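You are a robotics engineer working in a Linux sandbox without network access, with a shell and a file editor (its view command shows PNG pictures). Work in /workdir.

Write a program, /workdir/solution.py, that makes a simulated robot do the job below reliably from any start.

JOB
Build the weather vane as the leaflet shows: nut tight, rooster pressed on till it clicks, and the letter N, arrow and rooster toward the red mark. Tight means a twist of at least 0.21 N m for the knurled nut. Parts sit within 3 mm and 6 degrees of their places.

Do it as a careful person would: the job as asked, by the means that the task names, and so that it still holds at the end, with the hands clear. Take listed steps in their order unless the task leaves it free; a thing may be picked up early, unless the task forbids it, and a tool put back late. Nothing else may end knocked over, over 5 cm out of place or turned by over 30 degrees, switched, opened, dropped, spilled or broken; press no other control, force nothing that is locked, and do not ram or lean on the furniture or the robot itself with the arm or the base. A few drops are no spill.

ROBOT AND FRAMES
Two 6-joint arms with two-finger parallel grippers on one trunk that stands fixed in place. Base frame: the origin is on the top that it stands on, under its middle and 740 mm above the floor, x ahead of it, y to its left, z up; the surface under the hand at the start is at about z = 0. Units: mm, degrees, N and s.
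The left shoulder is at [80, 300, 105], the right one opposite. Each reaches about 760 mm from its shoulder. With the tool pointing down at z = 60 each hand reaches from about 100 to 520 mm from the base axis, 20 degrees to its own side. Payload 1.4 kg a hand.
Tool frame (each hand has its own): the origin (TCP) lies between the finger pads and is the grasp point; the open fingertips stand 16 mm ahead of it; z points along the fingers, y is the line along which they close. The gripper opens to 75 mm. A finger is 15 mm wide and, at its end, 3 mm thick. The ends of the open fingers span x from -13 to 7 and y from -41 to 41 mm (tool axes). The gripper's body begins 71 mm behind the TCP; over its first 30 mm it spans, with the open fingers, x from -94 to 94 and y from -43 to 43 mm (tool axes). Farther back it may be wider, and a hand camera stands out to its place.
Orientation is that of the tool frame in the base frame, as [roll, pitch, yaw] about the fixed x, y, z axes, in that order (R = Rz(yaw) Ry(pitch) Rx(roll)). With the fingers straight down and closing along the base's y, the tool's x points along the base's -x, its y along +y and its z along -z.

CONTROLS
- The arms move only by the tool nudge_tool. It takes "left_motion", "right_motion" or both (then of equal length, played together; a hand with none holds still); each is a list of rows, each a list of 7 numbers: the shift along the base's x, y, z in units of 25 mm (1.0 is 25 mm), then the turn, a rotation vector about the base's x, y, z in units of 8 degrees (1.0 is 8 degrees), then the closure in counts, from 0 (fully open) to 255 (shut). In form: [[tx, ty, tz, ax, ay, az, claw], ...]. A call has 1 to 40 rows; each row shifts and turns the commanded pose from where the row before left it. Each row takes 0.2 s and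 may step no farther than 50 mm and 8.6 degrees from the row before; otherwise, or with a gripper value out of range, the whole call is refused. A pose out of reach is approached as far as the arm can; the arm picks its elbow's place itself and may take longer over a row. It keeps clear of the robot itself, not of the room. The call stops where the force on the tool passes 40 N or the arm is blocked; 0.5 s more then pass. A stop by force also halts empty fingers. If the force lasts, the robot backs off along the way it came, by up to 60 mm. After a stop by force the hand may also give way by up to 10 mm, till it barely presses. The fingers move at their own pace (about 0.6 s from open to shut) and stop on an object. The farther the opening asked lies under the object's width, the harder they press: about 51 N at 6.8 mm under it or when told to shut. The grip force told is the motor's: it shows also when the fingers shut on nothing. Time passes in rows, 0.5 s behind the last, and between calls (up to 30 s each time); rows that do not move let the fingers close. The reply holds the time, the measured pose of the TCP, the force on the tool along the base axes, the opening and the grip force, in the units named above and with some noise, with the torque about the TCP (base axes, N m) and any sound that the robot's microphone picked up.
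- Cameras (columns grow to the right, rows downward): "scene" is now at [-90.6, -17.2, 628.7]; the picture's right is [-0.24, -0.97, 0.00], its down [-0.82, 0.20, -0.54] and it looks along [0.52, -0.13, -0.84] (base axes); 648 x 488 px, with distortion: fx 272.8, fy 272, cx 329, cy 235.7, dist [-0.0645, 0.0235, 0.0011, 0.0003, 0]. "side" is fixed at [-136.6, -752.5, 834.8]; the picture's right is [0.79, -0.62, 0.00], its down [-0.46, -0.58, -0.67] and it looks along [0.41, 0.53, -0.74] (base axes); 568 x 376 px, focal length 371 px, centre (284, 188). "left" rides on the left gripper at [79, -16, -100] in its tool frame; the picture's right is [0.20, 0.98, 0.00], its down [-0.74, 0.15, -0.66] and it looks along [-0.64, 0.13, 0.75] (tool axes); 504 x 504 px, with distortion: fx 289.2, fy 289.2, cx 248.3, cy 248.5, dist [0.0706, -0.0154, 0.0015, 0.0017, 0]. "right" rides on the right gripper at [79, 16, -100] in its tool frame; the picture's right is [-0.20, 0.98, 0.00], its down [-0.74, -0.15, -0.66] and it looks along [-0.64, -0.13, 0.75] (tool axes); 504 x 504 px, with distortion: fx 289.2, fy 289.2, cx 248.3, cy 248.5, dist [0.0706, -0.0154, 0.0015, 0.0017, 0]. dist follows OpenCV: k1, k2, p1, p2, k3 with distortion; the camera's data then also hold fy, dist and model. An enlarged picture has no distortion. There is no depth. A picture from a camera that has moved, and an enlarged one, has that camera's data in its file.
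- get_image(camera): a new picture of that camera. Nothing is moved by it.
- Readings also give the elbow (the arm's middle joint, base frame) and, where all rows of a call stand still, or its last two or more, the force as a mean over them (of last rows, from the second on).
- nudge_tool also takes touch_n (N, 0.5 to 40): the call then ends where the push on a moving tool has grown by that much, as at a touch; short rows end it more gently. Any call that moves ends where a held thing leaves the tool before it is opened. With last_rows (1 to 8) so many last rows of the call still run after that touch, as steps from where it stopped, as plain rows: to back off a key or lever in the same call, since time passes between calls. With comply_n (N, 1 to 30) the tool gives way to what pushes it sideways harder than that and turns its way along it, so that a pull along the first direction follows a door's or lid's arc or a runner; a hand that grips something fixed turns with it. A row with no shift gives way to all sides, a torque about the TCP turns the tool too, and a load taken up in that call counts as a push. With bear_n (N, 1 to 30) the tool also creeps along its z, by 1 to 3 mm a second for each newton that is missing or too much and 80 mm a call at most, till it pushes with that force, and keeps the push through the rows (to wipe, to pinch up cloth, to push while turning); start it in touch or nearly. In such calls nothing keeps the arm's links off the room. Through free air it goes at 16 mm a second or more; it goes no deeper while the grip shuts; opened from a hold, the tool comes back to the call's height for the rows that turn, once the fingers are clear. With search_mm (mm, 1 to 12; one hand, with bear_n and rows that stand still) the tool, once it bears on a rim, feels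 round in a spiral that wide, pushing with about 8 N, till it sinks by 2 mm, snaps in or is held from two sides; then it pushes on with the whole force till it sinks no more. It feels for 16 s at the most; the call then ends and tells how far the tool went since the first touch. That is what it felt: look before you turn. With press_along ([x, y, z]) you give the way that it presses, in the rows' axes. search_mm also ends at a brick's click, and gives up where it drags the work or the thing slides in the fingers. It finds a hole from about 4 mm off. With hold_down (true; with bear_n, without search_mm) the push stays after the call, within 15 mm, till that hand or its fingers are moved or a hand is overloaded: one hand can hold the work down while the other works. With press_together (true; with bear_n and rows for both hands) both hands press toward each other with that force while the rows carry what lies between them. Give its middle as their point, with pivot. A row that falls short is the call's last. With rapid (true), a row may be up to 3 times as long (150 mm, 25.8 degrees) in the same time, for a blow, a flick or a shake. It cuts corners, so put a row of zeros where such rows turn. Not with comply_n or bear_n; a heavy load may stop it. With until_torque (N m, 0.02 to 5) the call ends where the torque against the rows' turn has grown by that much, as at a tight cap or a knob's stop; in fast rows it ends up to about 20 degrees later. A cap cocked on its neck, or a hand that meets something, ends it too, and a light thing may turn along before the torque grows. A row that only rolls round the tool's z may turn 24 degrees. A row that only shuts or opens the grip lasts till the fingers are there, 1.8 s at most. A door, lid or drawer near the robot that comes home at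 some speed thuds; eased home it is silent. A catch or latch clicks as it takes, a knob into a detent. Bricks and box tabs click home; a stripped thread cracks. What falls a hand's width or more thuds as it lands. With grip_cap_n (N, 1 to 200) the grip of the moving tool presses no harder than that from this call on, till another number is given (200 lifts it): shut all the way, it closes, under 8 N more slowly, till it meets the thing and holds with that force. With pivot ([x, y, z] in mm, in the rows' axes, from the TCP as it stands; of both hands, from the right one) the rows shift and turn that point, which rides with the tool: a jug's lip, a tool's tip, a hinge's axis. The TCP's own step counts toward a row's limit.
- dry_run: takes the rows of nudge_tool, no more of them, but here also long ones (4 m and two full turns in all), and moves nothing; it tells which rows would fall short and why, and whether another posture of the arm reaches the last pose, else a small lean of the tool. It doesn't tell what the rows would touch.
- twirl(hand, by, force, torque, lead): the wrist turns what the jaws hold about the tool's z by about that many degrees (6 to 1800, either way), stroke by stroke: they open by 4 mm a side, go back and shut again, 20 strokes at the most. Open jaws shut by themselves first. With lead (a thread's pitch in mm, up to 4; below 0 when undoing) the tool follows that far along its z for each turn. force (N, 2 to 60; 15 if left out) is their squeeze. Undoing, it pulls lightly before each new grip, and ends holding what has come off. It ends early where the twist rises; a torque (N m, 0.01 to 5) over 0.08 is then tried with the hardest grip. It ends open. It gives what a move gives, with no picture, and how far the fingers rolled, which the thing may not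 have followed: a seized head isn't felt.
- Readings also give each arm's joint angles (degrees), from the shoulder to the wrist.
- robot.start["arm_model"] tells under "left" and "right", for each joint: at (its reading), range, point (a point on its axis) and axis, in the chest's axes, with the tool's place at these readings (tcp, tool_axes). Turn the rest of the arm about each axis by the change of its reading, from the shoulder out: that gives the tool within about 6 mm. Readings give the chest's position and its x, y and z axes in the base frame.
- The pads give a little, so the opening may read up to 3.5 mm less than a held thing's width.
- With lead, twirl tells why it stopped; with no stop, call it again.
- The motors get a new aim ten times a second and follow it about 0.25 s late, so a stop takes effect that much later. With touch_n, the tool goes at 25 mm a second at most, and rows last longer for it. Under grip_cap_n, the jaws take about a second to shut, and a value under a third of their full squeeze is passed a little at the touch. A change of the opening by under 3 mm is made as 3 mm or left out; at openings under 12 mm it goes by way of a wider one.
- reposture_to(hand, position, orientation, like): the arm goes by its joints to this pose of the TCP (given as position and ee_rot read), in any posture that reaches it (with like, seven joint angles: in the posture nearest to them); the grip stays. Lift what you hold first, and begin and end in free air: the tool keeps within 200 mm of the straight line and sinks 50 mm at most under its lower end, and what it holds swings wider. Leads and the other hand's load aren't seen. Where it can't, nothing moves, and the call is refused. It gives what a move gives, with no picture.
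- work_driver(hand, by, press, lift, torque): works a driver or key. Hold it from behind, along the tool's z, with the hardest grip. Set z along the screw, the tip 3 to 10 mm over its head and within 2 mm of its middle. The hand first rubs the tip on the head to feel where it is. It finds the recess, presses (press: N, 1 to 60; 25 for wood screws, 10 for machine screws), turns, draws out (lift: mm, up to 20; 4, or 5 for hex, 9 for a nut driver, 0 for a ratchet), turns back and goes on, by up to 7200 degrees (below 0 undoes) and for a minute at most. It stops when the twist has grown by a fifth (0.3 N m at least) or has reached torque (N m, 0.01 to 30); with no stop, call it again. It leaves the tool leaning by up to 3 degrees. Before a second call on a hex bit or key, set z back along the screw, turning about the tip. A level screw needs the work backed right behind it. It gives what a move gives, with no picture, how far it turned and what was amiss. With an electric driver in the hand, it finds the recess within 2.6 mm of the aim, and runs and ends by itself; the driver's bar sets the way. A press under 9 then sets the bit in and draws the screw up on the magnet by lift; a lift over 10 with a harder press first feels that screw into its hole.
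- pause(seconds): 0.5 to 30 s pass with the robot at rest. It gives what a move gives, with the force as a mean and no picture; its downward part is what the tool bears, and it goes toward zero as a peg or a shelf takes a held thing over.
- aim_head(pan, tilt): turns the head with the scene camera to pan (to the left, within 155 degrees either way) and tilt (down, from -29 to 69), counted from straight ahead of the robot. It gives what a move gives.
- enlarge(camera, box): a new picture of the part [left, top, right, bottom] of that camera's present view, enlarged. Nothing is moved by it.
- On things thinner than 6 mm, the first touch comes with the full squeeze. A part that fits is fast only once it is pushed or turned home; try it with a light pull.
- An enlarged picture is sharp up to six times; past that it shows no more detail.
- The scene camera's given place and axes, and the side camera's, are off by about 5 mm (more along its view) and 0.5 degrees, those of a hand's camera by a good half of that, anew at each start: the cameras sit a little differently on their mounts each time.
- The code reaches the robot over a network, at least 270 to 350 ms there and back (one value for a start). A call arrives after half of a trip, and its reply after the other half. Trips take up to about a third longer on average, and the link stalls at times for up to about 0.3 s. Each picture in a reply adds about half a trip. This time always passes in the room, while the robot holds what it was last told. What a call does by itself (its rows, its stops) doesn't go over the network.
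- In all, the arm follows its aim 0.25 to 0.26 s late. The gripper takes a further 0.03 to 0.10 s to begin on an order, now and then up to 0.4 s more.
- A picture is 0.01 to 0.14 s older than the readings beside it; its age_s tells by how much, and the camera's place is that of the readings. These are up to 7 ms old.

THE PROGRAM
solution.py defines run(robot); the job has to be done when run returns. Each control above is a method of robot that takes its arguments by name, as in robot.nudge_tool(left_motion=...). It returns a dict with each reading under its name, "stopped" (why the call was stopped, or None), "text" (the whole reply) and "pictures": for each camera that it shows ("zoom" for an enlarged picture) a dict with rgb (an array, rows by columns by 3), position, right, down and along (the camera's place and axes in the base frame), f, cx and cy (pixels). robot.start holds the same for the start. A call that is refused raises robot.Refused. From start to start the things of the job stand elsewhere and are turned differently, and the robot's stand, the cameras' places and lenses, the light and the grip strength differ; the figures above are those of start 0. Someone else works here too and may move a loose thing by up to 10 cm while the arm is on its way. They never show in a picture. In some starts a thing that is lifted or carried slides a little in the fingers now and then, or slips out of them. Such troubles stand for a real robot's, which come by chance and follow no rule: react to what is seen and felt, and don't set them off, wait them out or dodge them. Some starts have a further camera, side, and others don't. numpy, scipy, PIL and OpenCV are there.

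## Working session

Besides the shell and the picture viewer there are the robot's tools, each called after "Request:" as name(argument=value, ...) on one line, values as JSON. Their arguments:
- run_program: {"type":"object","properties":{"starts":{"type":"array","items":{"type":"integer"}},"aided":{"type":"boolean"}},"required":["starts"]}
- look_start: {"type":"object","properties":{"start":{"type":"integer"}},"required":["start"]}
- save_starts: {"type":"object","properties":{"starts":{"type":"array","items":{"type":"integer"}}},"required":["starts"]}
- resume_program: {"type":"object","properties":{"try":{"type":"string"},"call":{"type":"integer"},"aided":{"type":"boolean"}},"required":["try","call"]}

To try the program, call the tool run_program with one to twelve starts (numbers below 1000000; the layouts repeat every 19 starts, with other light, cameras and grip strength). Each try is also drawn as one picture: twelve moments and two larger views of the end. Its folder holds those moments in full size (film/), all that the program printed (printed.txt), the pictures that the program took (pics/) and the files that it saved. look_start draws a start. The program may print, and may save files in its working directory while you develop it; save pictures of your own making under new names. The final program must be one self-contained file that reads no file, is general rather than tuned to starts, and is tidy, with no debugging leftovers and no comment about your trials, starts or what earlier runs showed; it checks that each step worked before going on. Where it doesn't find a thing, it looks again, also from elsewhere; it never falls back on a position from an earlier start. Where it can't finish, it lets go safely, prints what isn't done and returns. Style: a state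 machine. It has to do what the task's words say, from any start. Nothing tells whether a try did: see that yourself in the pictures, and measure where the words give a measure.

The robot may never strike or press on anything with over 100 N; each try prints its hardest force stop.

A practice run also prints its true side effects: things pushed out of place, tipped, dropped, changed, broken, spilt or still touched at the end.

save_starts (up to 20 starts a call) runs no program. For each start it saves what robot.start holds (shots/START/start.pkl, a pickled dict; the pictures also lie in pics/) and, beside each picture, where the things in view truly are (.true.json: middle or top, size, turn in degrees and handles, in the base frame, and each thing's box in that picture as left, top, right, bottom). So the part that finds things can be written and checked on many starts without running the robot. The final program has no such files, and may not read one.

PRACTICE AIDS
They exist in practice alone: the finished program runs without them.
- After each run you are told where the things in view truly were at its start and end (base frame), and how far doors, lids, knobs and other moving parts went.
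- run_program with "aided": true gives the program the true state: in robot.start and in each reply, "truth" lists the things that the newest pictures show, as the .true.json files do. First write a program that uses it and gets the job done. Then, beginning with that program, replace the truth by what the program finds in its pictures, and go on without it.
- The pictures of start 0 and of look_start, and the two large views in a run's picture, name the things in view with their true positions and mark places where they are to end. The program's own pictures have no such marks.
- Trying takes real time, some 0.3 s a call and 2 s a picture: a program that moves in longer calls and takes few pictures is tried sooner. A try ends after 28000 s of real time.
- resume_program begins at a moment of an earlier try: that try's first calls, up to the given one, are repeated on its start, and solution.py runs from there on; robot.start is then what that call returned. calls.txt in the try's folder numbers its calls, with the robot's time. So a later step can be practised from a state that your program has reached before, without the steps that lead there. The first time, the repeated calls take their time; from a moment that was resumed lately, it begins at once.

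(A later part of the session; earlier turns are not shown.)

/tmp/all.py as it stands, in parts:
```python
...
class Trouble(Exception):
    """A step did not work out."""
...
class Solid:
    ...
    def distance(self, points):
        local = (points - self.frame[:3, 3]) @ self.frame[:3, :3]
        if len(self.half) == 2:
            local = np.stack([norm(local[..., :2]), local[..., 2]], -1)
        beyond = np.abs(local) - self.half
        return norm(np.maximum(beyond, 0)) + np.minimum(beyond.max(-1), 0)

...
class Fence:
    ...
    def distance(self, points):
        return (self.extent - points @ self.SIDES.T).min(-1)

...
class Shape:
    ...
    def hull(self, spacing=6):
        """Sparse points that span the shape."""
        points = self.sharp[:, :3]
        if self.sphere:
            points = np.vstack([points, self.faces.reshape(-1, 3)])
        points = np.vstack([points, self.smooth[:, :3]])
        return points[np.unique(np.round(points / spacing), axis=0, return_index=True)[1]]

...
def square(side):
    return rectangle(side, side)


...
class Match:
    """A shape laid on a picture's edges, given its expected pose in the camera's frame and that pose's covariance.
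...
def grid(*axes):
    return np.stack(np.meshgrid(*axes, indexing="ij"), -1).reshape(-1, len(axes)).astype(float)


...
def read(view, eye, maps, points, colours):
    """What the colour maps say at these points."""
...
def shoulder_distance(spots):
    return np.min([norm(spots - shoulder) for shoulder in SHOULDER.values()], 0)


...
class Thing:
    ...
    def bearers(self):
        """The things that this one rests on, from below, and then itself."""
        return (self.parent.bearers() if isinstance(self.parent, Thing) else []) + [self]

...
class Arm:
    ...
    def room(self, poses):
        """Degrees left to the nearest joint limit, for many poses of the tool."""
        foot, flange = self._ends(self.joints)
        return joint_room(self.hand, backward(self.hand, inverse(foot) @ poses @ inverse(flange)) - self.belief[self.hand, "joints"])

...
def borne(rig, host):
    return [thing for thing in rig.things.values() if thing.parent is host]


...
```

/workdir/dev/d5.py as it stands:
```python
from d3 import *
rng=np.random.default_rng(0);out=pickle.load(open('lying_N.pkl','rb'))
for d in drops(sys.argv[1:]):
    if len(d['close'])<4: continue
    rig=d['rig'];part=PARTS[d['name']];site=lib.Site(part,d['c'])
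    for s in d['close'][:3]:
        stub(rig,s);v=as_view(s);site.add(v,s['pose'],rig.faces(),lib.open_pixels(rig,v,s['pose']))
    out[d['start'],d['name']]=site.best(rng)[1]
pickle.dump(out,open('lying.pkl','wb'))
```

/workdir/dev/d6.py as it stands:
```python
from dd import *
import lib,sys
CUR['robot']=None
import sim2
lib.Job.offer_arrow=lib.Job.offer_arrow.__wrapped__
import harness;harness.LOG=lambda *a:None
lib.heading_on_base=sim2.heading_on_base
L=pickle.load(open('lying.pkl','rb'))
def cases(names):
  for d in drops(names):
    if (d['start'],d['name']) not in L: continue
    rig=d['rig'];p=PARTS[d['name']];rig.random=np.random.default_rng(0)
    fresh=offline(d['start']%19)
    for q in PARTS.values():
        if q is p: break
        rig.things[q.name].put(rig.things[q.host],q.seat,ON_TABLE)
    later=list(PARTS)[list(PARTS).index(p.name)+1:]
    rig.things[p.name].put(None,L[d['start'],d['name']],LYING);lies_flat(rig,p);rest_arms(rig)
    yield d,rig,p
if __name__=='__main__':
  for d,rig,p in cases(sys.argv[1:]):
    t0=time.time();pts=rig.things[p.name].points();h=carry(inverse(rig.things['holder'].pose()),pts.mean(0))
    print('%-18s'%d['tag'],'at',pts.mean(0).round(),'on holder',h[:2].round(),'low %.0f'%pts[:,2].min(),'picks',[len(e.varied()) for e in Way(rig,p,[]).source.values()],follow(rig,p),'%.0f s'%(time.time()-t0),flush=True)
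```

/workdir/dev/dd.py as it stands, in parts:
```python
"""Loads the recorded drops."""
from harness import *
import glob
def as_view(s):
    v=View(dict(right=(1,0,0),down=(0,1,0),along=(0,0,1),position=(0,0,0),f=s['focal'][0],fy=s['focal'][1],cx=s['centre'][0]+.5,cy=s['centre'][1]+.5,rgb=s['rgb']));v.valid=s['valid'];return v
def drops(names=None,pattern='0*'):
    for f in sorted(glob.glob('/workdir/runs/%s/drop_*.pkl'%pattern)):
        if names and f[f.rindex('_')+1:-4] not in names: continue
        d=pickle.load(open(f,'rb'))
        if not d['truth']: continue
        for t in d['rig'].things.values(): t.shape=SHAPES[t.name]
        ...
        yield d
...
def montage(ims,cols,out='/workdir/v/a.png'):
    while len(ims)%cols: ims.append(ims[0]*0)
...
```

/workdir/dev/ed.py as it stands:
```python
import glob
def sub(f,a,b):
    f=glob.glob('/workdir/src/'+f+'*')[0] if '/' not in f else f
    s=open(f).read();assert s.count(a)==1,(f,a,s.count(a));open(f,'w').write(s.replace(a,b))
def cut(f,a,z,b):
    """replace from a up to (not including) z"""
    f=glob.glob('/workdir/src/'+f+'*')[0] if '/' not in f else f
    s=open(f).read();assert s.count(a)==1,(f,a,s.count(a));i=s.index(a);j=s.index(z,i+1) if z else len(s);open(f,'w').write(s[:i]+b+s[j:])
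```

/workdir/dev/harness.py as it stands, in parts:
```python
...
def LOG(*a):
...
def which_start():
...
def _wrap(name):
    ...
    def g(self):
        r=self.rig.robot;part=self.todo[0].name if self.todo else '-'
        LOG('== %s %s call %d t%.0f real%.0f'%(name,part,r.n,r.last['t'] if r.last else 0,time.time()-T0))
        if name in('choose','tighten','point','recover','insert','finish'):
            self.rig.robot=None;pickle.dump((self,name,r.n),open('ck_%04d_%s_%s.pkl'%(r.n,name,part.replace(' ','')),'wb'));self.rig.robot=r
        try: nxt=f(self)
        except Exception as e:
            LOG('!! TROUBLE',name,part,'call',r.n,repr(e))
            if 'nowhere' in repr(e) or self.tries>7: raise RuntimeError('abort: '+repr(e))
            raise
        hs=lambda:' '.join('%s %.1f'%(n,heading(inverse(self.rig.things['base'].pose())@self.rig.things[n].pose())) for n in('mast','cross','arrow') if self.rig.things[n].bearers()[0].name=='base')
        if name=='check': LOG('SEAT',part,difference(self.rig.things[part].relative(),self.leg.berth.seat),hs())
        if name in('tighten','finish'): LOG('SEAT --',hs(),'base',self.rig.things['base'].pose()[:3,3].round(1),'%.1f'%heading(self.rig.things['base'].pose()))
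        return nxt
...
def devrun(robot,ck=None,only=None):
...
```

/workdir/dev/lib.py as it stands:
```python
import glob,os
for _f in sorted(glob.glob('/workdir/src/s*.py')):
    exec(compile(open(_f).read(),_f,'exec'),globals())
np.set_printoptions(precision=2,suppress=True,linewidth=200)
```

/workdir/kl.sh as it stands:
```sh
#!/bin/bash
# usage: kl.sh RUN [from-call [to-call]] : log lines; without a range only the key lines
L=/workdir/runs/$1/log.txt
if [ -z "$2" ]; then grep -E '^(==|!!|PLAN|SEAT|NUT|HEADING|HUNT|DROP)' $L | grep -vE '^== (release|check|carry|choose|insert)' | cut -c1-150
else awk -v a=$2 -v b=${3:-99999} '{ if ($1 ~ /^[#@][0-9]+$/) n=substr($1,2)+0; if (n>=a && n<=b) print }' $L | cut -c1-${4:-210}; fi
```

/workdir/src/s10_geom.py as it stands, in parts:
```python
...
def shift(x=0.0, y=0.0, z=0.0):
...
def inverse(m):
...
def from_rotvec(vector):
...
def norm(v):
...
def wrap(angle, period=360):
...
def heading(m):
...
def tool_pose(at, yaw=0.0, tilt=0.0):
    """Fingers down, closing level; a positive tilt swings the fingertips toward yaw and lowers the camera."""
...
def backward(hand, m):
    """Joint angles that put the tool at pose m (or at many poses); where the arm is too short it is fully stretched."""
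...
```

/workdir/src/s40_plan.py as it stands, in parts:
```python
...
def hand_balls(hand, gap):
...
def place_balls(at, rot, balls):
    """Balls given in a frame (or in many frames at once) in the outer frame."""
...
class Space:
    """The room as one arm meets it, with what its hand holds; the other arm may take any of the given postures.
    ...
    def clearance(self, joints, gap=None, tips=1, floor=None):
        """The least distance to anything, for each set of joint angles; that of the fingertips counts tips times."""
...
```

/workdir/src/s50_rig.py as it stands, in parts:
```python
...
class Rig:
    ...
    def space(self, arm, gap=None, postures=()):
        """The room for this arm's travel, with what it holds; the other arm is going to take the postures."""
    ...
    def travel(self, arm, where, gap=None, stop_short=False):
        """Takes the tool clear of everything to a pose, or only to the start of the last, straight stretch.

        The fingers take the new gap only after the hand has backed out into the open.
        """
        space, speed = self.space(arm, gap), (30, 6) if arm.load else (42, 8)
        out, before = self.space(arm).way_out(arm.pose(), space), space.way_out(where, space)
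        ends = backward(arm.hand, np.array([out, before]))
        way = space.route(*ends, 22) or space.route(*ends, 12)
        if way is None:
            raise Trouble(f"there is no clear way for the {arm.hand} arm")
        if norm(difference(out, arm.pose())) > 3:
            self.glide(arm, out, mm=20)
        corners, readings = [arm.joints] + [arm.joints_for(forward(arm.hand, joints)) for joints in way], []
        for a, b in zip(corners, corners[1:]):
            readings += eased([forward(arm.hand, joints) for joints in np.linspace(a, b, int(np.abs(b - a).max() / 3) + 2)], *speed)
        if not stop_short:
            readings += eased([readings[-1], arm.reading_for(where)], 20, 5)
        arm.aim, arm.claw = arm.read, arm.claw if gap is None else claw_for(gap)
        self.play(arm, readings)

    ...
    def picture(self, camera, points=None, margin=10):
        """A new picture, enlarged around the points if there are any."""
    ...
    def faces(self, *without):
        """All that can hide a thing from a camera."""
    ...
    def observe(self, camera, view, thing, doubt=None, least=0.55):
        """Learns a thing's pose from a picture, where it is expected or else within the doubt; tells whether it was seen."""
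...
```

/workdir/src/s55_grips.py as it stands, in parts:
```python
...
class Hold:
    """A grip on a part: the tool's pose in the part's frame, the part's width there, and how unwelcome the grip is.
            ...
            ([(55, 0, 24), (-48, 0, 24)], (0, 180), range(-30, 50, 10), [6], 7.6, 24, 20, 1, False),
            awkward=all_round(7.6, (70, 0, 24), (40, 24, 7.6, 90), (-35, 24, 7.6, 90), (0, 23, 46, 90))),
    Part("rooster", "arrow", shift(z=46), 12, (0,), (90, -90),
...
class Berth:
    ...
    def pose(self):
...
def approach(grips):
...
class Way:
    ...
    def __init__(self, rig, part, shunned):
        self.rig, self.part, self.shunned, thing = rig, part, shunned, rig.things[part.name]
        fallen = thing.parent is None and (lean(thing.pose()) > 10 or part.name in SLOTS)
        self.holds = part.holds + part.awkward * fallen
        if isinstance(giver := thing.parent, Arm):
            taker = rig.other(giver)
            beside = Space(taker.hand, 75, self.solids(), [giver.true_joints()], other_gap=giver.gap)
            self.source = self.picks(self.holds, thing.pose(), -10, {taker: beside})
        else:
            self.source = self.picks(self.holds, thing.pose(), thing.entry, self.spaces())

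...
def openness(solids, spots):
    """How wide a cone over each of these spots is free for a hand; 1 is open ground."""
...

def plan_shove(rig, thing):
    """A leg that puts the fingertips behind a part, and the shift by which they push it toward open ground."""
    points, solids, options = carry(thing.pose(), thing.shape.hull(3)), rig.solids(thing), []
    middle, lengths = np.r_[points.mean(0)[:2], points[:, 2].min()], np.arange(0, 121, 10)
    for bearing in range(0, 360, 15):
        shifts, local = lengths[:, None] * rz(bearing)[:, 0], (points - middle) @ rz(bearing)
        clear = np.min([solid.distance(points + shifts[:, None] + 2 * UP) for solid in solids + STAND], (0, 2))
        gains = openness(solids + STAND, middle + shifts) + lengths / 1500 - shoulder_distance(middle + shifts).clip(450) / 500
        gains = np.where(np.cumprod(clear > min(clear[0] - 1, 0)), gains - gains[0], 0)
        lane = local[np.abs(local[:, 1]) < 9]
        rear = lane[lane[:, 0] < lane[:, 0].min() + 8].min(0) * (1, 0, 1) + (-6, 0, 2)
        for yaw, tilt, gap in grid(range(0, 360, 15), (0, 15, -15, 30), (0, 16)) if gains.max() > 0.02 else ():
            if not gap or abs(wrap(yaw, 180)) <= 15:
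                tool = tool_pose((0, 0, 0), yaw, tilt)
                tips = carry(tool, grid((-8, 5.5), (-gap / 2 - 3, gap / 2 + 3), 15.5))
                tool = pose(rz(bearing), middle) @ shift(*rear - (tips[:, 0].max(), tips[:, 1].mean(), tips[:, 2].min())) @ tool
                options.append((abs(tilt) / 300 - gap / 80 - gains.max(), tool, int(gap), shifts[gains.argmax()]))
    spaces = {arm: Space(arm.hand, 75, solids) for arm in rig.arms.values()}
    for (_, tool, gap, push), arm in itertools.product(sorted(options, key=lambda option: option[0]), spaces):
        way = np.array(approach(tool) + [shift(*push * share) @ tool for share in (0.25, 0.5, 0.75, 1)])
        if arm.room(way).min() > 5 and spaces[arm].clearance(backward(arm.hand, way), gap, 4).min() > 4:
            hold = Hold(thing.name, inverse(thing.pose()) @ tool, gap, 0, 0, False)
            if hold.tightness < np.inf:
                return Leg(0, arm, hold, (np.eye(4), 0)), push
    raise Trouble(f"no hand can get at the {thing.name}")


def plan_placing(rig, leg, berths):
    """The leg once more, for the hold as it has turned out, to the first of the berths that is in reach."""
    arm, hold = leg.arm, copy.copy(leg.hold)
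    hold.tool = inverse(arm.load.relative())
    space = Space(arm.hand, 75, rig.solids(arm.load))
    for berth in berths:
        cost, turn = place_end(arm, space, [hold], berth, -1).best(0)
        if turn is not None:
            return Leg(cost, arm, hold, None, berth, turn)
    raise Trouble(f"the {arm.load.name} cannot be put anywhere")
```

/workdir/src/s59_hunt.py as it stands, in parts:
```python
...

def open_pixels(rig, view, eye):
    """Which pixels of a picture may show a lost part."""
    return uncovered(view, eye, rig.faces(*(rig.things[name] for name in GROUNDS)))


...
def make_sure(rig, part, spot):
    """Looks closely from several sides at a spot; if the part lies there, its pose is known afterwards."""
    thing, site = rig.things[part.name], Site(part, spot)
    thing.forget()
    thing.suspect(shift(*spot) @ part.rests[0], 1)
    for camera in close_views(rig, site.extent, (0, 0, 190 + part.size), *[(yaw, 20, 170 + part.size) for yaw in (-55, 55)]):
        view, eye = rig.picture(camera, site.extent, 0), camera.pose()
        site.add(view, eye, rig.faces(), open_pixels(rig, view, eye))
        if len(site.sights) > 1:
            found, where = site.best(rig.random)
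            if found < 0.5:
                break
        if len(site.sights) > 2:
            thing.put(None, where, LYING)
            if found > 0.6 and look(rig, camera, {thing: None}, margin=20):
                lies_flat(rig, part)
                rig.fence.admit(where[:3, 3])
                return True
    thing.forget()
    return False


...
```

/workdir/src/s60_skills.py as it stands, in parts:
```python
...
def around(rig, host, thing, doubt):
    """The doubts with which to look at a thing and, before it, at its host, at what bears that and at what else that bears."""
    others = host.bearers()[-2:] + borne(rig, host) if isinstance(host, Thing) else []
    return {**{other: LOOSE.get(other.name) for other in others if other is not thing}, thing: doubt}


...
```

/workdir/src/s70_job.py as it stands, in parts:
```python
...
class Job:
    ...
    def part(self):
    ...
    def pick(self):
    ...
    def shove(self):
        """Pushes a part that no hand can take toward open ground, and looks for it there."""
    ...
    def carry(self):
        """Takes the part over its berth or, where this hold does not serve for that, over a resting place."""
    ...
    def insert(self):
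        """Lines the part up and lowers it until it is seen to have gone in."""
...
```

```bash
cd /workdir; sed -i 's/self.holds = part.holds + part.awkward \* fallen/self.holds = part.holds + part.awkward if fallen else part.holds/' src/s55_grips.py; cd dev; export OMP_NUM_THREADS=1 OPENBLAS_NUM_THREADS=1; (timeout 500 python3 d6.py N S > /tmp/a.txt 2>&1 &) ; timeout 500 python3 d6.py W E mast rooster arrow smallball > /tmp/b.txt 2>&1; sleep 30; cat /tmp/a.txt /tmp/b.txt | sed 's/at \[.*\] on holder//'
```

```text
57 N t0             [ 19. -21.] low 7 picks [0, 5] L45/6.1>Re32/0.4 2 s
57 S t91            [-92.   7.] low 9 picks [0, 2] Le-48/4.9 2 s
62 N t90            [-18.  -7.] low 8 picks [0, 0] [r0 [ -0. -70.]]Le90/7.3~Re4/3.9>Re32/0.4 5 s
62 S t91            [ 23. -20.] low 11 picks [1, 0] Re-165/5.7_Re135/8.0~L16/3.6>Re32/0.4 9 s
65 N t95            [ 14. -65.] low 3 picks [0, 0] NONE 6 s
65 S t91            [-35.   8.] low 8 picks [0, 0] NONE 7 s
70 N t77            [134.  47.] low 1 picks [1, 1] Re90/6.0_Le90/6.3~Re44/1.7 10 s
70 S t91            [-49.   6.] low 9 picks [0, 0] NONE 7 s
73 N t146           [58. 46.] low 10 picks [2, 3] Le-150/8.6~R68/2.0 2 s
73 S t99            [91. 90.] low 5 picks [1, 5] Le105/2.9_Re-90/6.4~Le28/0.9 9 s
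74 N t0             [38. -5.] low 6 picks [7, 10] Re28/2.9 2 s
57 E t90            [227.   2.] low -0 picks [3, 8] Re75/5.3 1 s
57 W t94            [ 19. -43.] low 23 picks [10, 28] Le90/3.7 1 s
57 arrow t0         [111. 268.] low -0 picks [3, 2] L50/0.8@105 3 s
57 mast t99         [171. 137.] low 0 picks [6, 16] R132/6.0~L48/1.0 1 s
62 W t103           [132.   1.] low 5 picks [8, 2] Re-75/6.5~Le32/2.6>R32/0.1 4 s
62 rooster t48      [-50.  44.] low 8 picks [8, 26] R60/0.4@-75 8 s
62 small ball t0    [889. 294.] low 0 picks [0, 0] NONE 2 s
65 W t0             [81.  9.] low 12 picks [16, 26] R32/1.2 2 s
65 arrow t90        [286.   8.] low 0 picks [0, 0] NONE 9 s
70 E t90            [  94. -104.] low -0 picks [12, 24] Le90/3.2 1 s
70 W t14            [ 53. -48.] low 25 picks [14, 32] R32/0.6 2 s
70 rooster t65      [-110.   45.] low 8 picks [0, 29] L58/0.7@-119 16 s
70 small ball t72   [ 307. -167.] low -0 picks [10, 5] R54/0.5 1 s
73 E t90            [149.  -7.] low -0 picks [3, 7] Le120/2.8_Le90/2.8 8 s
73 W t68            [179.  94.] low 1 picks [0, 10] Le147/6.9~Re68/1.9 5 s
73 arrow t2         [129. 202.] low -0 picks [0, 12] L38/1.3@135 3 s
73 mast t94         [113. 105.] low -0 picks [2, 21] L88/0.9 0 s
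73 rooster t88      [-107.   97.] low -0 picks [0, 7] L105/2.9@-45 1 s
74 E t90            [177.  52.] low -0 picks [9, 7] Le75/3.9 1 s
74 W t83            [144.  30.] low 0 picks [10, 16] Le-78/6.3~R40/1.1 5 s
```

```bash
cd /workdir/dev; cat > d9.py <<'EOF'
from d6 import *
for d,rig,p in cases(['N','S','arrow']):
    if d['tag'] not in('65 N t95','65 S t91','70 S t91','65 arrow t90'): continue
    thing=rig.things[p.name];H=rig.things['holder'].pose();print(d['tag'],'holder heading %.0f'%heading(H))
    points, solids, options = carry(thing.pose(), thing.shape.hull(3)), rig.solids(thing), []
    names=[t.name for t in rig.things.values() if t is not thing for s in t.solids()]+['fence']+['STAND']*9
    middle, lengths = np.r_[points.mean(0)[:2], points[:, 2].min()], np.arange(0, 121, 10)
    for bearing in range(0, 360, 30):
        shifts, local = lengths[:, None] * rz(bearing)[:, 0], (points - middle) @ rz(bearing)
        clear = np.min([solid.distance(points + shifts[:, None] + 2 * UP) for solid in solids + STAND], (0, 2))
        g0 = openness(solids + STAND, middle + shifts) + lengths / 1500 - shoulder_distance(middle + shifts).clip(450) / 500
        gains = np.where(np.cumprod(clear > min(clear[0] - 1, 0)), g0 - g0[0], 0)
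        lane = local[np.abs(local[:, 1]) < 9]
        rear = lane[lane[:, 0] < lane[:, 0].min() + 8].min(0) * (1, 0, 1) + (-6, 0, 2)
        best=(-99,);nt=0
        for yaw, tilt, gap in grid(range(0, 360, 15), (0, 15, -15, 30), (0,)) if gains.max() > 0.02 else ():
                tool = tool_pose((0, 0, 0), yaw, tilt)
                tips = carry(tool, grid((-8, 5.5), (-gap / 2 - 3, gap / 2 + 3), 15.5))
                tool = pose(rz(bearing), middle) @ shift(*rear - (tips[:, 0].max(), tips[:, 1].mean(), tips[:, 2].min())) @ tool
                push=shifts[gains.argmax()]
                for arm in rig.arms.values():
                    way = np.array(approach(tool) + [shift(*push * share) @ tool for share in (0.25, 0.5, 0.75, 1)])
                    if arm.room(way).min()>5:
                        c=Space(arm.hand,75,solids).clearance(backward(arm.hand, way), 0, 4)
                        if c.min()>best[0]:
                            k=c.argmin();B=place_balls(way[k][:3,3],way[k][:3,:3],hand_balls(arm.hand,0));D=np.array([s.distance(B[:,:3])-B[:,3] for s in solids+STAND]);i,j=np.unravel_index(D.argmin(),D.shape)
                            best=(c.min().round(1),k,yaw,tilt,names[i],hand_balls(arm.hand,0)[j].round(),Hold(thing.name, inverse(thing.pose()) @ tool, 0, 0, 0, False).tightness)
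        print('  ',wrap(bearing-heading(H)).round(),'clear0 %.1f'%clear[0],'open %.2f'%g0[0],'gain %.2f at %d'%(gains.max(),lengths[gains.argmax()]),*best)
EOF
timeout 500 python3 d9.py | grep -v "gain 0.00"
```

```text
65 N t95 holder heading -84
   -156.0 clear0 -4.1 open -0.55 gain 0.43 at 70 -14.4 3 90.0 -15.0 holder [ 4.  2. 13.  2.] 0
   -126.0 clear0 -4.1 open -0.55 gain 0.42 at 60 -33.2 2 315.0 15.0 holder [-6. -2. 13.  2.] 0
   -96.0 clear0 -4.1 open -0.55 gain 0.51 at 70 -28.8 2 150.0 30.0 W [-16.  -7. -22.   7.] 0
   -66.0 clear0 -4.1 open -0.55 gain 0.68 at 120 -5.4 3 45.0 30.0 W [-22.  10. -35.  10.] 0
   -36.0 clear0 -4.1 open -0.55 gain 0.51 at 110 -16.1 2 135.0 30.0 holder [-10.   2.   6.   2.] 0
65 S t91 holder heading -84
   -156.0 clear0 0.8 open -0.63 gain 0.15 at 40 -1.5 6 105.0 0.0 rooster [  79.  -16. -101.   18.] 0
   -126.0 clear0 0.8 open -0.63 gain 0.19 at 30 -5.4 3 105.0 -15.0 rooster [  2.   7. -22.   7.] 0
   -96.0 clear0 0.8 open -0.63 gain 0.14 at 20 -19.5 1 90.0 -15.0 rooster [ 4. -4. -2.  4.] 0
   -66.0 clear0 0.8 open -0.63 gain 0.13 at 20 -34.1 3 210.0 0.0 rooster [-26.  10. -84.  15.] 0
   -36.0 clear0 0.8 open -0.63 gain 0.14 at 30 -13.9 2 90.0 30.0 rooster [-66.  12. -60.  12.] 0
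   -6.0 clear0 0.8 open -0.63 gain 0.37 at 100 -8.6 4 75.0 30.0 rooster [-82.  12. -60.  12.] 0
   24.0 clear0 0.8 open -0.63 gain 0.19 at 80 -4.4 3 330.0 -15.0 rooster [ -8.  30. -84.  15.] 0
65 arrow t90 holder heading -91
   -179.0 clear0 2.9 open -0.86 gain 0.41 at 120 -15.0 0 45.0 -15.0 E [ -8.  10. -84.  15.] inf
   -149.0 clear0 2.9 open -0.86 gain 0.75 at 120 -16.7 1 0.0 -15.0 cross [ -8.  30. -84.  15.] inf
   -119.0 clear0 2.9 open -0.86 gain 0.62 at 120 -30.8 0 0.0 -15.0 E [-26.  30. -84.  15.] inf
   -89.0 clear0 2.9 open -0.86 gain 0.50 at 120 -23.9 2 285.0 -15.0 large ball [ -2. -12. -48.  12.] inf
70 S t91 holder heading -80
   -160.0 clear0 -1.0 open -0.59 gain 0.43 at 120 -9.6 2 195.0 30.0 rooster [-62.  30. -84.  15.] 0
   -130.0 clear0 -1.0 open -0.59 gain 0.11 at 20 -8.2 2 105.0 -15.0 rooster [  0.  10. -35.  10.] 0
   -100.0 clear0 -1.0 open -0.59 gain 0.14 at 20 -32.6 2 270.0 0.0 rooster [-44.  10. -84.  15.] 0
   -70.0 clear0 -1.0 open -0.59 gain 0.12 at 20 -32.8 2 210.0 0.0 rooster [-17.  12. -48.  12.] 0
   -40.0 clear0 -1.0 open -0.59 gain 0.08 at 20 -10.9 6 0.0 -15.0 W [-82.  12. -60.  12.] 0
   -10.0 clear0 -1.0 open -0.59 gain 0.28 at 110 -7.4 2 45.0 30.0 rooster [-82.  12. -60.  12.] 0
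```

```bash
cd /workdir; cat > /tmp/e.py <<'EOF'
import sys;sys.path.insert(0,'/workdir/dev')
from ed import *
cut('s55','def plan_shove(','def plan_placing(','''def shoves(rig, thing):
    """Pushes that take a part toward open ground, drawn at random: cost, the tool's first pose, its gap, and the shift."""
    points, solids = carry(thing.pose(), thing.shape.hull(3)), rig.solids(thing) + STAND
    middle, lengths = np.r_[points.mean(0)[:2], 0], np.arange(0, 121, 10)
    for frame in (pose(rz(bearing), middle) for bearing in range(0, 360, 10)):
        shifts, local = lengths[:, None] * frame[:3, 0], carry(inverse(frame), points)
        clear = np.min([solid.distance(points + shifts[:, None] + 2 * UP) for solid in solids], (0, 2))
        spots = middle + shifts + points[:, 2].min() * UP
        gains = openness(solids, spots) + lengths / 1500 - shoulder_distance(spots).clip(450) / 500
        useful = np.flatnonzero(np.cumprod(clear > min(clear[0] - 1, 0)) * (gains > gains[0] + 0.04))
        lane = local[np.abs(local[:, 1]) < 9]
        rear = lane[lane[:, 0] < lane[:, 0].min() + 8].min(0) * (1, 0, 1)
        for k in rig.random.choice(useful, 500) if len(useful) else ():
            yaw, sway = rig.random.uniform(0, 360), rig.random.normal(size=3) * (18, 18, 0)
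            tool, gap = pose(from_rotvec(sway)) @ tool_pose((0, 0, 0), yaw), 16 * (abs(wrap(yaw, 180)) < 25)
            tips = carry(tool, grid((-8, 5.5), (-gap / 2 - 3, gap / 2 + 3), 15.5))
            at = rear + (-6, 0, rig.random.uniform(1.5, 3.5)) - (tips[:, 0].max(), tips[:, 1].mean(), tips[:, 2].min())
            yield norm(sway) / 300 - gap / 100 + gains[0] - gains[k], frame @ shift(*at) @ tool, gap, shifts[k]


def plan_shove(rig, thing):
    """A leg that puts the fingertips behind a part, and the shift by which they push it."""
    spaces = {arm: Space(arm.hand, 75, rig.solids(thing)) for arm in rig.arms.values()}
    for (_, tool, gap, push), arm in itertools.product(sorted(shoves(rig, thing), key=lambda shove: shove[0]), spaces):
        way = np.array(approach(tool) + [shift(*push * share) @ tool for share in (0.25, 0.5, 0.75, 1)])
        if arm.room(way).min() > 5 and spaces[arm].clearance(backward(arm.hand, way), gap, 4).min() > 4:
            hold = Hold(thing.name, inverse(thing.pose()) @ tool, gap, 0, 0, False)
            if hold.tightness < np.inf:
                return Leg(0, arm, hold, (np.eye(4), 0)), push
    raise Trouble(f"no hand can get at the {thing.name}")


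''')
sub('s55','(0, 23, 46, 90))','(85, 24, 7.6, 90), (-95, 24, 37.8, 90))')
sub('s55','16 * (abs(wrap(yaw, 180)) < 25)','16 if abs(wrap(yaw, 180)) < 25 else 0')
sub('s59','''        view, eye = rig.picture(camera, site.extent, 0), camera.pose()
        site.add(view, eye, rig.faces(), open_pixels(rig, view, eye))
''','''        view = rig.picture(camera, site.extent, 0)
        for ground in grounds_at(rig, site.extent):
            rig.observe(camera, view, ground, LOOSE.get(ground.name))
        site.add(view, camera.pose(), rig.faces(), open_pixels(rig, view, camera.pose()))
''')
sub('s59','def open_pixels(','''def grounds_at(rig, points):
    """The base or the holder, if these points are on it or next to it."""
    return [thing for thing in map(rig.things.get, GROUNDS[:2]) if thing.solids()[0].distance(points).min() < 25]


def open_pixels(''')
sub('s60','''    others = host.bearers()[-2:] + borne(rig, host) if isinstance(host, Thing) else []
''','''    others = host.bearers()[-2:] + borne(rig, host) if isinstance(host, Thing) else [] if host else grounds_at(rig, thing.points())
''')
sub('/workdir/dev/d5.py',"site.add(v,","""
        for g in grounds_at(rig,site.extent):
            e=inverse(s['pose']);m=Match(v,g.shape,e@g.pose(),np.diag(np.square([3,3,3,.5,.5,.5])),carry(e,rig.faces(g)))
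            if m.found>0.55 and m.count>50:
                c=carry(inverse(g.pose()),d['c']);dd=carry(g.pose(),c)-carry(s['pose']@m.pose,c);s['pose']=shift(*dd)@s['pose'];print(g.name[0],dd.round(1),end=' ')
        site.add(v,""")
sub('/workdir/dev/d5.py',"[1]\n","[1];print(d['tag'],flush=True)\n")
sub('/workdir/dev/d5.py',"open('lying_N.pkl'","open('lying.pkl'")
sub('/workdir/dev/d6.py',"for d,rig,p in cases(sys.argv[1:]):\n","for d,rig,p in cases([a for a in sys.argv[1:] if not a.isdigit()]):\n    if any(a.isdigit() for a in sys.argv) and str(d['start']) not in sys.argv: continue\n")
EOF
python3 /tmp/e.py; cd dev; timeout 500 python3 d5.py N S | cut -c1-120;  timeout 300 python3 d6.py N S arrow 62 65 70 | sed 's/at \[.*\] on holder//'
```

```text
h [ 1.  -1.7  1.5] h [-1.  -0.6  0.7] h [ 0.1 -0.9  1.9] 57 N t0
h [-0.4 -1.5  1.6] h [-0.8 -2.6 -0.3] h [-0.4 -1.2  1.8] 57 S t91
h [-0.7 -0.3  0.1] h [-0.5 -0.5  0.2] h [-0.5  1.6 -0.1] 62 N t90
h [ 0.9 -4.2 -0.3] h [ 1.8 -4.4 -1.1] h [ 0.5 -4.  -0.8] 62 S t91
65 N t95
h [-0.8 -1.7  2. ] h [-1.6 -2.1  1.8] h [-0.5 -1.7  1. ] 65 S t91
b [ 2.2 -1.9  2.1] h [-3.3  0.5 -0.5] b [ 2.6 -1.8 -0.9] h [-3.5 -1.4 -0.5] h [ 0.7 -1.1  0.6] 70 N t77
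h [-2.9 -1.9  0.8] h [-2.9 -1.4 -0.1] h [-2.2 -0.6  0.4] 70 S t91
h [0.7 0.5 0. ] h [-0.4 -0.5 -0.9] h [-0.9 -1.2  1.2] 73 N t146
h [1.2 0.4 0.1] h [ 0.1  0.4 -0. ] h [0.6 1.9 0.2] 73 S t99
h [-2.3  2.8  2.2] h [-2.1  1.9  2.9] h [-5.6  3.3  2.4] 74 N t0
62 N t90            [-19.  -9.] low 9 picks [0, 0] [r16 [ -0. -60.]][l16 [ -7. -19.]]Le90/6.9~Re4/3.9>Re32/0.4 20 s
62 S t91            [ 27. -18.] low 10 picks [0, 0] [l16 [ 9. 49.]]Le135/8.6~Re28/0.7 14 s
65 N t95            [ 14. -64.] low 3 picks [0, 0] [l0 [-41. 113.]]Le-90/6.7~Re32/0.7 19 s
65 S t91            [-33.   7.] low 10 picks [0, 0] [l16 [ 12. -69.]]Le90/2.9 5 s
65 arrow t90        [286.   8.] low 0 picks [0, 0] [r16 [-58.  69.]]L45/3.2@330 13 s
70 N t77            [136.  46.] low 1 picks [2, 1] Re90/5.8_Le90/6.3~Re44/1.7 10 s
70 S t91            [-48.   3.] low 9 picks [0, 0] [l16 [ 14. -79.]]Le90/2.9 4 s
```

```bash
cd /workdir; cat > /tmp/e.py <<'EOF'
import sys;sys.path.insert(0,'/workdir/dev')
from ed import *
sub('s50','''        space, speed = self.space(arm, gap), (30, 6) if arm.load else (42, 8)
''','''        space, speed = self.space(arm, gap), (42, 8) if not arm.load else (15, 4) if arm.load.shape.round else (28, 6)
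''')
s=open('/workdir/dev/drops.py').read()
s+='''
def droprun(robot,names,ck=None,only=None):
    """The whole job; each of these parts is let fall once."""
    import harness
    names=list(names);rng=np.random.default_rng(which_start());harness.begin=start_dropper;pick=lib.Job.pick
    @functools.wraps(pick)
    def g(job):
        p=job.rig.robot;p.rig=job.rig
        if job.part.name in names and not isinstance(job.thing.parent,Arm): names.remove(job.part.name);p.left=float(rng.uniform(15,250))
        return pick(job)
    lib.Job.pick=g
    devrun(robot,ck,only)
'''
open('/workdir/dev/drops.py','w').write(s)
sub('/workdir/dev/harness.py',"            if 'nowhere' in repr(e) or self.tries>7: raise RuntimeError('abort: '+repr(e))\n","""            if part in 'NSWE' and ('nowhere' in repr(e) or self.tries>8) and not any(a.load for a in self.rig.arms.values()):
                LOG('!! SKIP',part);print('SKIP',part);return self.next_step
            if 'nowhere' in repr(e) or self.tries>8: raise RuntimeError('abort: '+repr(e))
""")
EOF
python3 /tmp/e.py; cat > solution.py <<'EOF'
import sys;sys.path.insert(0,'/workdir/dev')
from drops import *
def run(robot):
    droprun(robot,['mast','sleeve','cross','S','N','W','E','small ball','nut','arrow','rooster'])
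EOF
cd dev; timeout 550 python3 sim2.py 0 3 12 15
```

```text
0 mas:R64/0.3 sle:R46/1.5 lar:L46/1.4 cro:R42/0.4 S:L24/1.9 N:R28/2.8>Re36/0.7 W:R32/0.1 E:Re36/1.6 sma:L50/2.9 nut:R34/0.4 arr:L50/0.8@105 roo:R48/0.3@-45 35.3s
3 mas:R64/0.2 sle:R46/2.0 lar:R50/1.6 cro:R38/0.4 S:L56/0.8 N:Re36/1.5 W:R32/0.5 E:R24/1.4 sma:R34/0.0 nut:R34/0.1 arr:R38/1.0@270 roo:R48/0.7@-105 34.6s
12 mas:L64/0.4 sle:R46/1.5 lar:L46/1.4 cro:L46/0.5 S:L12/3.2>Le32/0.6 N:L32/2.8 W:L36/0.7 E:L32/0.5 sma:R42/0.4 nut:R42/0.2 arr:L42/0.4@345 roo:L44/3.4@-119s-8 30.1s
15 mas:L64/0.5 sle:L46/1.7 lar:L46/1.4 cro:R46/0.8 S:L8/3.3>Le32/0.5 N:L40/2.6 W:L44/0.9 E:L36/0.7 sma:R42/0.1 nut:R-14/2.5>L38/0.2 arr:L42/0.3@330 roo:L46/3.5@45s4 31.9s
```

Request:
run_program(starts=[41,42])

```text
start 41: the program ran to its end; ended at 165 s after 94 calls; force stops 0; side effects: vane mast is still touched; picture: runs/034_start41/film.png
truly, at the start (base frame, mm): vane mast middle [279.0, 31.0, 115.0], turned -41.0 degrees; spacer sleeve middle [210.0, -169.0, 13.0], turned -178.0 degrees; large copper ball middle [688.0, -493.0, 25.0], turned -100.0 degrees; compass cross middle [571.0, -286.0, 12.0], turned 120.0 degrees; north letter middle [137.0, 35.0, 41.0], turned -41.0 degrees; east letter middle [228.0, -43.0, 41.0], turned -41.0 degrees; south letter middle [92.0, 74.0, 41.0], turned -41.0 degrees; west letter middle [182.0, -4.0, 41.0], turned -41.0 degrees; small copper ball middle [304.0, -348.0, 16.0], turned -85.0 degrees; vane arrow middle [457.0, 29.0, 23.0], turned -145.0 degrees; knurled nut middle [393.0, -574.0, 7.0], turned 8.0 degrees; copper rooster middle [174.0, 122.0, 70.0], turned -41.0 degrees; porch watering can middle [382.0, 382.0, 151.0], turned -40.0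 degrees; arrow stand middle [304.0, 120.0, 16.0], turned -45.0 degrees; letter holder middle [189.0, 49.0, 22.0], turned -41.0 degrees; weather vane leaflet middle [828.0, -169.0, 133.0], turned -38.0 degrees
truly, at the end (base frame, mm): vane mast middle [384.0, -135.0, 120.0], turned -35.0 degrees; spacer sleeve middle [210.0, -169.0, 13.0], turned -178.0 degrees; large copper ball middle [688.0, -493.0, 25.0], turned -100.0 degrees; compass cross middle [571.0, -286.0, 12.0], turned 120.0 degrees; north letter middle [137.0, 35.0, 41.0], turned -41.0 degrees; east letter middle [228.0, -43.0, 41.0], turned -41.0 degrees; south letter middle [92.0, 74.0, 41.0], turned -41.0 degrees; west letter middle [183.0, -4.0, 41.0], turned -41.0 degrees; small copper ball middle [304.0, -348.0, 16.0], turned -85.0 degrees; vane arrow middle [457.0, 29.0, 23.0], turned -145.0 degrees; knurled nut middle [393.0, -574.0, 7.0], turned 8.0 degrees; copper rooster middle [174.0, 122.0, 70.0], turned -41.0 degrees; arrow stand middle [304.0, 120.0, 16.0], turned -45.0 degrees; letter holder middle [189.0, 50.0, 22.0], turned -41.0 degrees; porch watering can middle [382.0, 382.0, 151.0], turned -40.0 degrees
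carry: the right arm stopped: the held thing left the tool
insert: something is in the way of the right hand
carry: the mast cannot be put anywhere
carry: the mast cannot be put anywhere
carry: the mast cannot be put anywhere
carry: the mast cannot be put anywhere
carry: the mast cannot be put anywhere
carry: the mast cannot be put anywhere
Traceback (most recent call last):
  File "/workdir/dev/harness.py", line 70, in g
    try: nxt=f(self)
             ~^^^^^^
  File "/workdir/src/s70_job.py", line 142, in carry
    self.leg = plan_placing(rig, self.leg, itertools.chain(wanted, resting_places(rig, self.part), lying_places(rig, self.part)))
               ~~~~~~~~~~~~^^^^^^^^^^^^^^^^^^^^^^^^^^^^^^^^^^^^^^^^^^^^^^^^^^^^^^^^^^^^^^^^^^^^^^^^^^^^^^^^^^^^^^^^^^^^^^^^^^^^^^
  File "/workdir/dev/harness.py", line 88, in g
    v=f(*a,**k);after(v,*a,**k);return v
  File "/workdir/src/s55_grips.py", line 432, in plan_placing
    raise Trouble(f"the {arm.load.name} cannot be put anywhere")
lib.Trouble: the mast cannot be put anywhere

During handling of the above exception, another exception occurred:

Traceback (most recent call last):
  File "/workdir/dev/harness.py", line 129, in devrun
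    try: job.run(getattr(job,name))
         ~~~~~~~^^^^^^^^^^^^^^^^^^^
  File "/workdir/src/s70_job.py", line 21, in run
    state = state()
  File "/workdir/dev/harness.py", line 75, in g
    if 'nowhere' in repr(e) or self.tries>8: raise RuntimeError('abort: '+repr(e))
                                             ^^^^^^^^^^^^^^^^^^^^^^^^^^^^^^^^^^^^^
RuntimeError: abort: Trouble('the mast cannot be put anywhere')

base -46.2 calls 94 real 166

start 42: the program ran to its end; ended at 1483 s after 783 calls; force stops 0; side effects: vane east is still touched; vane west was dropped, not set down; vane south was dropped, not set down; vane cross was dropped, not set down; picture: runs/034_start42/film.png
truly, at the start (base frame, mm): vane mast middle [311.0, -141.0, 115.0], turned -57.0 degrees; spacer sleeve middle [220.0, -764.0, 13.0], turned 177.0 degrees; large copper ball middle [260.0, -405.0, 25.0], turned 5.0 degrees; compass cross middle [370.0, -603.0, 12.0], turned 11.0 degrees; north letter middle [176.0, -97.0, 41.0], turned -57.0 degrees; east letter middle [241.0, -198.0, 41.0], turned -57.0 degrees; south letter middle [144.0, -47.0, 41.0], turned -57.0 degrees; west letter middle [209.0, -147.0, 41.0], turned -57.0 degrees; small copper ball middle [107.0, -512.0, 16.0], turned -86.0 degrees; vane arrow middle [508.0, -182.0, 23.0], turned -115.0 degrees; knurled nut middle [330.0, -807.0, 7.0], turned -126.0 degrees; copper rooster middle [236.0, -24.0, 70.0], turned -57.0 degrees; arrow stand middle [441.0, -51.0, 16.0], turned -78.0 degrees; letter holder middle [230.0, -98.0, 22.0], turned -57.0 degrees; porch watering can middle [740.0, 100.0, 151.0], turned -85.0 degrees; weather vane leaflet middle [718.0, -591.0, 133.0], turned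 -86.0 degrees
truly, at the end (base frame, mm): vane mast middle [390.0, -300.0, 128.0], turned 90.0 degrees; spacer sleeve middle [391.0, -300.0, 74.0], turned -128.0 degrees; large copper ball middle [391.0, -300.0, 111.0], turned 72.0 degrees; compass cross middle [391.0, -300.0, 148.0], turned 90.0 degrees; north letter middle [391.0, -385.0, 169.0], turned -90.0 degrees; east letter middle [322.0, -125.0, 79.0], turned -97.0 degrees; south letter middle [391.0, -215.0, 170.0], turned -90.0 degrees; west letter middle [476.0, -300.0, 169.0], turned 0.0 degrees; small copper ball middle [107.0, -512.0, 16.0], turned -86.0 degrees; vane arrow middle [508.0, -182.0, 23.0], turned -115.0 degrees; knurled nut middle [330.0, -807.0, 7.0], turned -126.0 degrees; copper rooster middle [241.0, -21.0, 70.0], turned -52.0 degrees; letter holder middle [243.0, -95.0, 22.0], turned -51.0 degrees; arrow stand middle [441.0, -51.0, 16.0], turned -78.0 degrees; porch watering can middle [740.0, 100.0, 151.0], turned -85.0 degrees
carry: the mast slipped out of the fingers
carry: the sleeve slipped out of the fingers
pick: the cross is not where it was
carry: the cross slipped out of the fingers
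carry: the S slipped out of the fingers
pick: the fingers missed the S
pick: the S is not where it was
carry: the N slipped out of the fingers
pick: the N is not where it was
carry: the W slipped out of the fingers
pick: the fingers missed the W
carry: the W slipped out of the fingers
carry: the E slipped out of the fingers
pick: the fingers missed the E
pick: the fingers missed the E
pick: the fingers missed the E
Traceback (most recent call last):
  File "/workdir/dev/harness.py", line 70, in g
    try: nxt=f(self)
             ~^^^^^^
  File "/workdir/src/s70_job.py", line 161, in insert
    line_up(rig, leg, self.cameras, berth.entry + 4, aside)
    ~~~~~~~^^^^^^^^^^^^^^^^^^^^^^^^^^^^^^^^^^^^^^^^^^^^^^^^
  File "/workdir/src/s60_skills.py", line 151, in line_up
    rig.settle(arm, goal_of(leg, rise + 3 * (norm(at[:2] - aside) > 3), aside), tries=3)
    ~~~~~~~~~~^^^^^^^^^^^^^^^^^^^^^^^^^^^^^^^^^^^^^^^^^^^^^^^^^^^^^^^^^^^^^^^^^^^^^^^^^^
  File "/workdir/src/s50_rig.py", line 88, in settle
    raise Trouble(f"something is in the way of the {arm.hand} hand")
lib.Trouble: something is in the way of the right hand

During handling of the above exception, another exception occurred:

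Traceback (most recent call last):
  File "/workdir/dev/harness.py", line 129, in devrun
    try: job.run(getattr(job,name))
         ~~~~~~~^^^^^^^^^^^^^^^^^^^
  File "/workdir/src/s70_job.py", line 21, in run
    state = state()
  File "/workdir/dev/harness.py", line 75, in g
    if 'nowhere' in repr(e) or self.tries>8: raise RuntimeError('abort: '+repr(e))
                                             ^^^^^^^^^^^^^^^^^^^^^^^^^^^^^^^^^^^^^
RuntimeError: abort: Trouble('something is in the way of the right hand')

base -88.8 calls 783 real 1266
```

```bash
cd /workdir; ./kl.sh 034_start41 | head -20; ./kl.sh 034_start41 52 94 170 | grep -v "@" | cut -c1-230 | head -60
```

```text
== wake mast call 0 t0 real0
== survey mast call 2 t6 real3
== pick mast call 48 t81 real65
PLAN mast right tilt 64 w 12 cost 0.2 turn 90 skew 0 -> base final [ 414. -157. 56.]
PLAN mast right tilt 65 w 12 cost 0.1 turn 90 skew None -> base final [ 413. -157. 55.]
DROP mast call 60 [376.1, -116.9, 189.5]
!! TROUBLE carry mast call 61 Trouble('the right arm stopped: the held thing left the tool')
== recover mast call 61 t111 real90
PLAN mast right tilt 65 w 12 cost 0.1 turn 90 skew None -> base final [ 413. -157. 55.]
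!! TROUBLE insert mast call 70 Trouble('something is in the way of the right hand')
== recover mast call 70 t126 real107
!! TROUBLE carry mast call 74 Trouble('the mast cannot be put anywhere')
== recover mast call 74 t129 real114
!! TROUBLE carry mast call 78 Trouble('the mast cannot be put anywhere')
== recover mast call 78 t136 real124
!! TROUBLE carry mast call 81 Trouble('the mast cannot be put anywhere')
== recover mast call 81 t142 real132
!! TROUBLE carry mast call 84 Trouble('the mast cannot be put anywhere')
== recover mast call 84 t148 real141
!! TROUBLE carry mast call 87 Trouble('the mast cannot be put anywhere')
#52 t96.3 r n5 d[ 17.1 23. -10.4 0.7 0.3 -2.4] c119 -> p[257.9, 23.2, 127.6] F[-0.4, -0.5, -0.2] M[-0.05, 0.01, -0.01] gap40.0/0 
#54 t99.2 r n5 d[16.1 15.2 -9.6 -0.4 -0.3 -0.3] c119 -> p[273.4, 39.7, 118.3] F[-0.8, -0.5, 1.4] M[-0.05, 0.03, 0.05] gap40.0/0 
#55 t100.3 r n1 d[-0.5 -0.8 1.5 -0.1 0. -0.1] c119 -> p[273.5, 39.2, 120.0] F[0.8, 1.0, -2.3] M[0.04, -0.03, 0.0] gap40.0/0 
#56 t101.6 r n1 d[0. 0. 0. 0. 0. 0.] c255 {'grip_cap_n': 200} -> p[273.6, 39.0, 120.1] F[0.35, -0.21, 0.13] M[0.01, -0.01, -0.02] gap10.6/51 
#57 t104.6 r n11 d[ 4. 5.4 59.5 2.8 -1.5 -0.1] c255 -> p[275.9, 41.7, 172.1] F[0.5, -0.5, -2.9] M[0.02, -0.02, -0.01] gap10.6/51 
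== carry mast call 57 t105 real83
LOAD True [ 0.35 -0.52 -2.19 0.3 0.68 0.45]
PLAN mast right tilt 65 w 12 cost 0.1 turn 90 skew None -> base final [ 413. -157. 55.]
#59 t107.1 r n4 d[-17.4 -19. 11.4 0. 0.1 0. ] c255 -> p[258.7, 24.2, 184.4] F[0.9, 1.8, -1.2] M[-0.01, -0.01, 0.04] gap10.6/51 
#60 t109.9 r n10 d[ 116.4 -142.4 0.2 -3.6 0.1 -2.2] c171 -> p[376.1, -116.9, 189.5] F[0.94, -0.16, -0.37] M[-0.02, 0.01, -0.01] gap24.6/0 
DROP mast call 60 [376.1, -116.9, 189.5]
#61 t111.2 r n1 d[0 0 0 0 0 0] c255 -> p[376.1, -115.1, 192.5] F[-0.33, 0.15, 0.86] M[0.02, 0.06, -0.01] gap10.4/50 
!! TROUBLE carry mast call 61 Trouble('the right arm stopped: the held thing left the tool')
== recover mast call 61 t111 real90
#62 t112.2 r n1 d[0. 0. 0. 0. 0. 0.] c255 -> p[376.1, -115.1, 192.5] F[-0.51, -0.15, 1.03] M[0.0, 0.0, 0.02] gap10.4/51 
#63 t113.6 l n2 d[-1.7 1.9 -2.4 0.2 -0.4 0.3] c0 -> p[268.8, 411.2, 277.9] F[0.4, -0.2, 1.7] M[-0.01, 0.02, 0.0] gap75.0/0 
== carry mast call 63 t114 real92
LOAD False [ 0.35 -0.52 -2.19 0.3 0.68 0.45]
PLAN mast right tilt 65 w 12 cost 0.1 turn 90 skew None -> base final [ 413. -157. 55.]
#66 t117.7 r n9 d[ 37.6 -31.6 -19. -1.4 -0.3 -0.9] c255 -> p[409.4, -135.3, 186.8] F[-3.9, 0.6, 8.6] M[0.25, 0.68, 0.01] gap10.9/51 
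#67 t122.9 l n19 d[ 48. -393.7 -110.2 2.7 -0.6 -85.6] c0 -> p[318.2, 20.6, 168.4] F[0.2, 1.1, 0.1] M[0.0, 0.02, 0.01] gap75.0/0 
== insert mast call 67 t123 real102
OFF mast [ 6.67 19.07 56. 8.77 7.02 -5.12] grip [-2.89 -1.58 12.28 4.62 9.52 7.97]
#70 t126.3 r n5 d[ -4.5 -18.6 -17.5 -1.7 -11.3 5. ] c255 -> p[399.4, -144.2, 183.3] F[-5.6, 4.9, 14.2] M[0.7, 1.23, -0.01] gap13.2/51 
!! TROUBLE insert mast call 70 Trouble('something is in the way of the right hand')
== recover mast call 70 t126 real107
#71 t128.2 r n5 d[-4.6 9.3 12.4 4.7 -0.1 2.1] c255 -> p[395.9, -142.5, 185.9] F[-4.1, 2.1, 11.9] M[0.37, 0.97, -0.02] gap12.3/51 
#72 t129.4 l n2 d[ 1.5 3.1 0.6 -0.2 -0.3 -0.1] c0 -> p[320.6, 22.4, 169.8] F[-1.0, 0.8, -0.7] M[-0.04, 0.0, 0.03] gap75.0/0 
== carry mast call 72 t129 real110
LOAD False [ 2.73 4.22 -3.77 5.54 10.18 -7.15]
!! TROUBLE carry mast call 74 Trouble('the mast cannot be put anywhere')
== recover mast call 74 t129 real114
#75 t134.7 r n3 d[-4.4 2.2 4.4 1.4 -0.1 0.7] c255 -> p[390.7, -142.2, 187.0] F[-3.7, 4.4, 6.7] M[0.7, 0.5, -0.04] gap11.2/51 
#76 t136.0 l n2 d[ 2.5 1.7 1.6 -0.1 -0.1 0. ] c0 -> p[322.4, 23.6, 171.4] F[1.8, -1.8, 0.9] M[0.01, 0.03, 0.01] gap75.0/0 
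== carry mast call 76 t136 real119
LOAD False [ 2.73 4.22 -3.77 5.54 10.18 -7.15]
!! TROUBLE carry mast call 78 Trouble('the mast cannot be put anywhere')
== recover mast call 78 t136 real124
#79 t141.2 r n3 d[-5.6 0.2 0.9 0.7 0.5 0.7] c255 -> p[386.9, -142.4, 187.3] F[0.2, 3.9, 4.6] M[0.8, 0.29, -0.01] gap10.9/51 
#80 t142.2 l n1 d[ 1.7 1.5 1.3 -0.2 -0.2 0.2] c0 -> p[324.2, 24.9, 171.5] F[0.4, 0.0, -1.2] M[0.01, 0.0, 0.02] gap75.0/0 
== carry mast call 80 t142 real128
LOAD True [-3.2 4.51 4.09 5.96 13.8 -7.77]
!! TROUBLE carry mast call 81 Trouble('the mast cannot be put anywhere')
== recover mast call 81 t142 real132
#82 t146.7 r n2 d[-3.5 -0.7 0.6 0.1 0.1 0.2] c255 -> p[385.0, -143.5, 187.7] F[-0.1, 5.3, 5.7] M[0.82, 0.28, 0.01] gap10.6/51 
#83 t147.7 l n1 d[ 1.9 1.1 0.5 -0.1 0. 0. ] c0 -> p[326.1, 26.3, 172.6] F[-1.3, -0.1, -1.1] M[0.0, 0.0, 0.01] gap75.0/0 
== carry mast call 83 t148 real137
LOAD True [-5.13 4.47 4.34 5.73 14.85 -8.65]
!! TROUBLE carry mast call 84 Trouble('the mast cannot be put anywhere')
== recover mast call 84 t148 real141
#85 t151.9 r n1 d[-2.4 -1.2 0.1 -0. -0. 0.1] c255 -> p[382.6, -145.1, 187.7] F[-0.9, 5.1, 5.3] M[0.7, 0.34, 0.01] gap10.6/51 
#86 t153.0 l n1 d[ 1.9 1.4 1.1 -0.1 -0.2 0.1] c0 -> p[327.3, 27.2, 173.5] F[1.1, -1.7, 2.1] M[0.01, 0.01, 0.03] gap75.0/0 
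== carry mast call 86 t153 real145
LOAD True [-5.39 4.35 4.52 5.62 14.86 -8.71]
!! TROUBLE carry mast call 87 Trouble('the mast cannot be put anywhere')
== recover mast call 87 t153 real149
#88 t157.2 r n1 d[-2. -1.2 0.2 -0.2 0.1 -0.1] c255 -> p[380.0, -146.1, 187.6] F[-0.6, 4.4, 6.4] M[0.68, 0.37, 0.0] gap10.6/51 
#89 t158.2 l n1 d[ 1. 1. 0.6 -0.2 -0.2 0.1] c0 -> p[328.5, 28.3, 174.0] F[-0.6, -0.2, 0.3] M[0.01, 0.01, 0.04] gap75.0/0 
== carry mast call 89 t158 real153
LOAD False [-5.39 4.35 4.52 5.62 14.86 -8.71]
```

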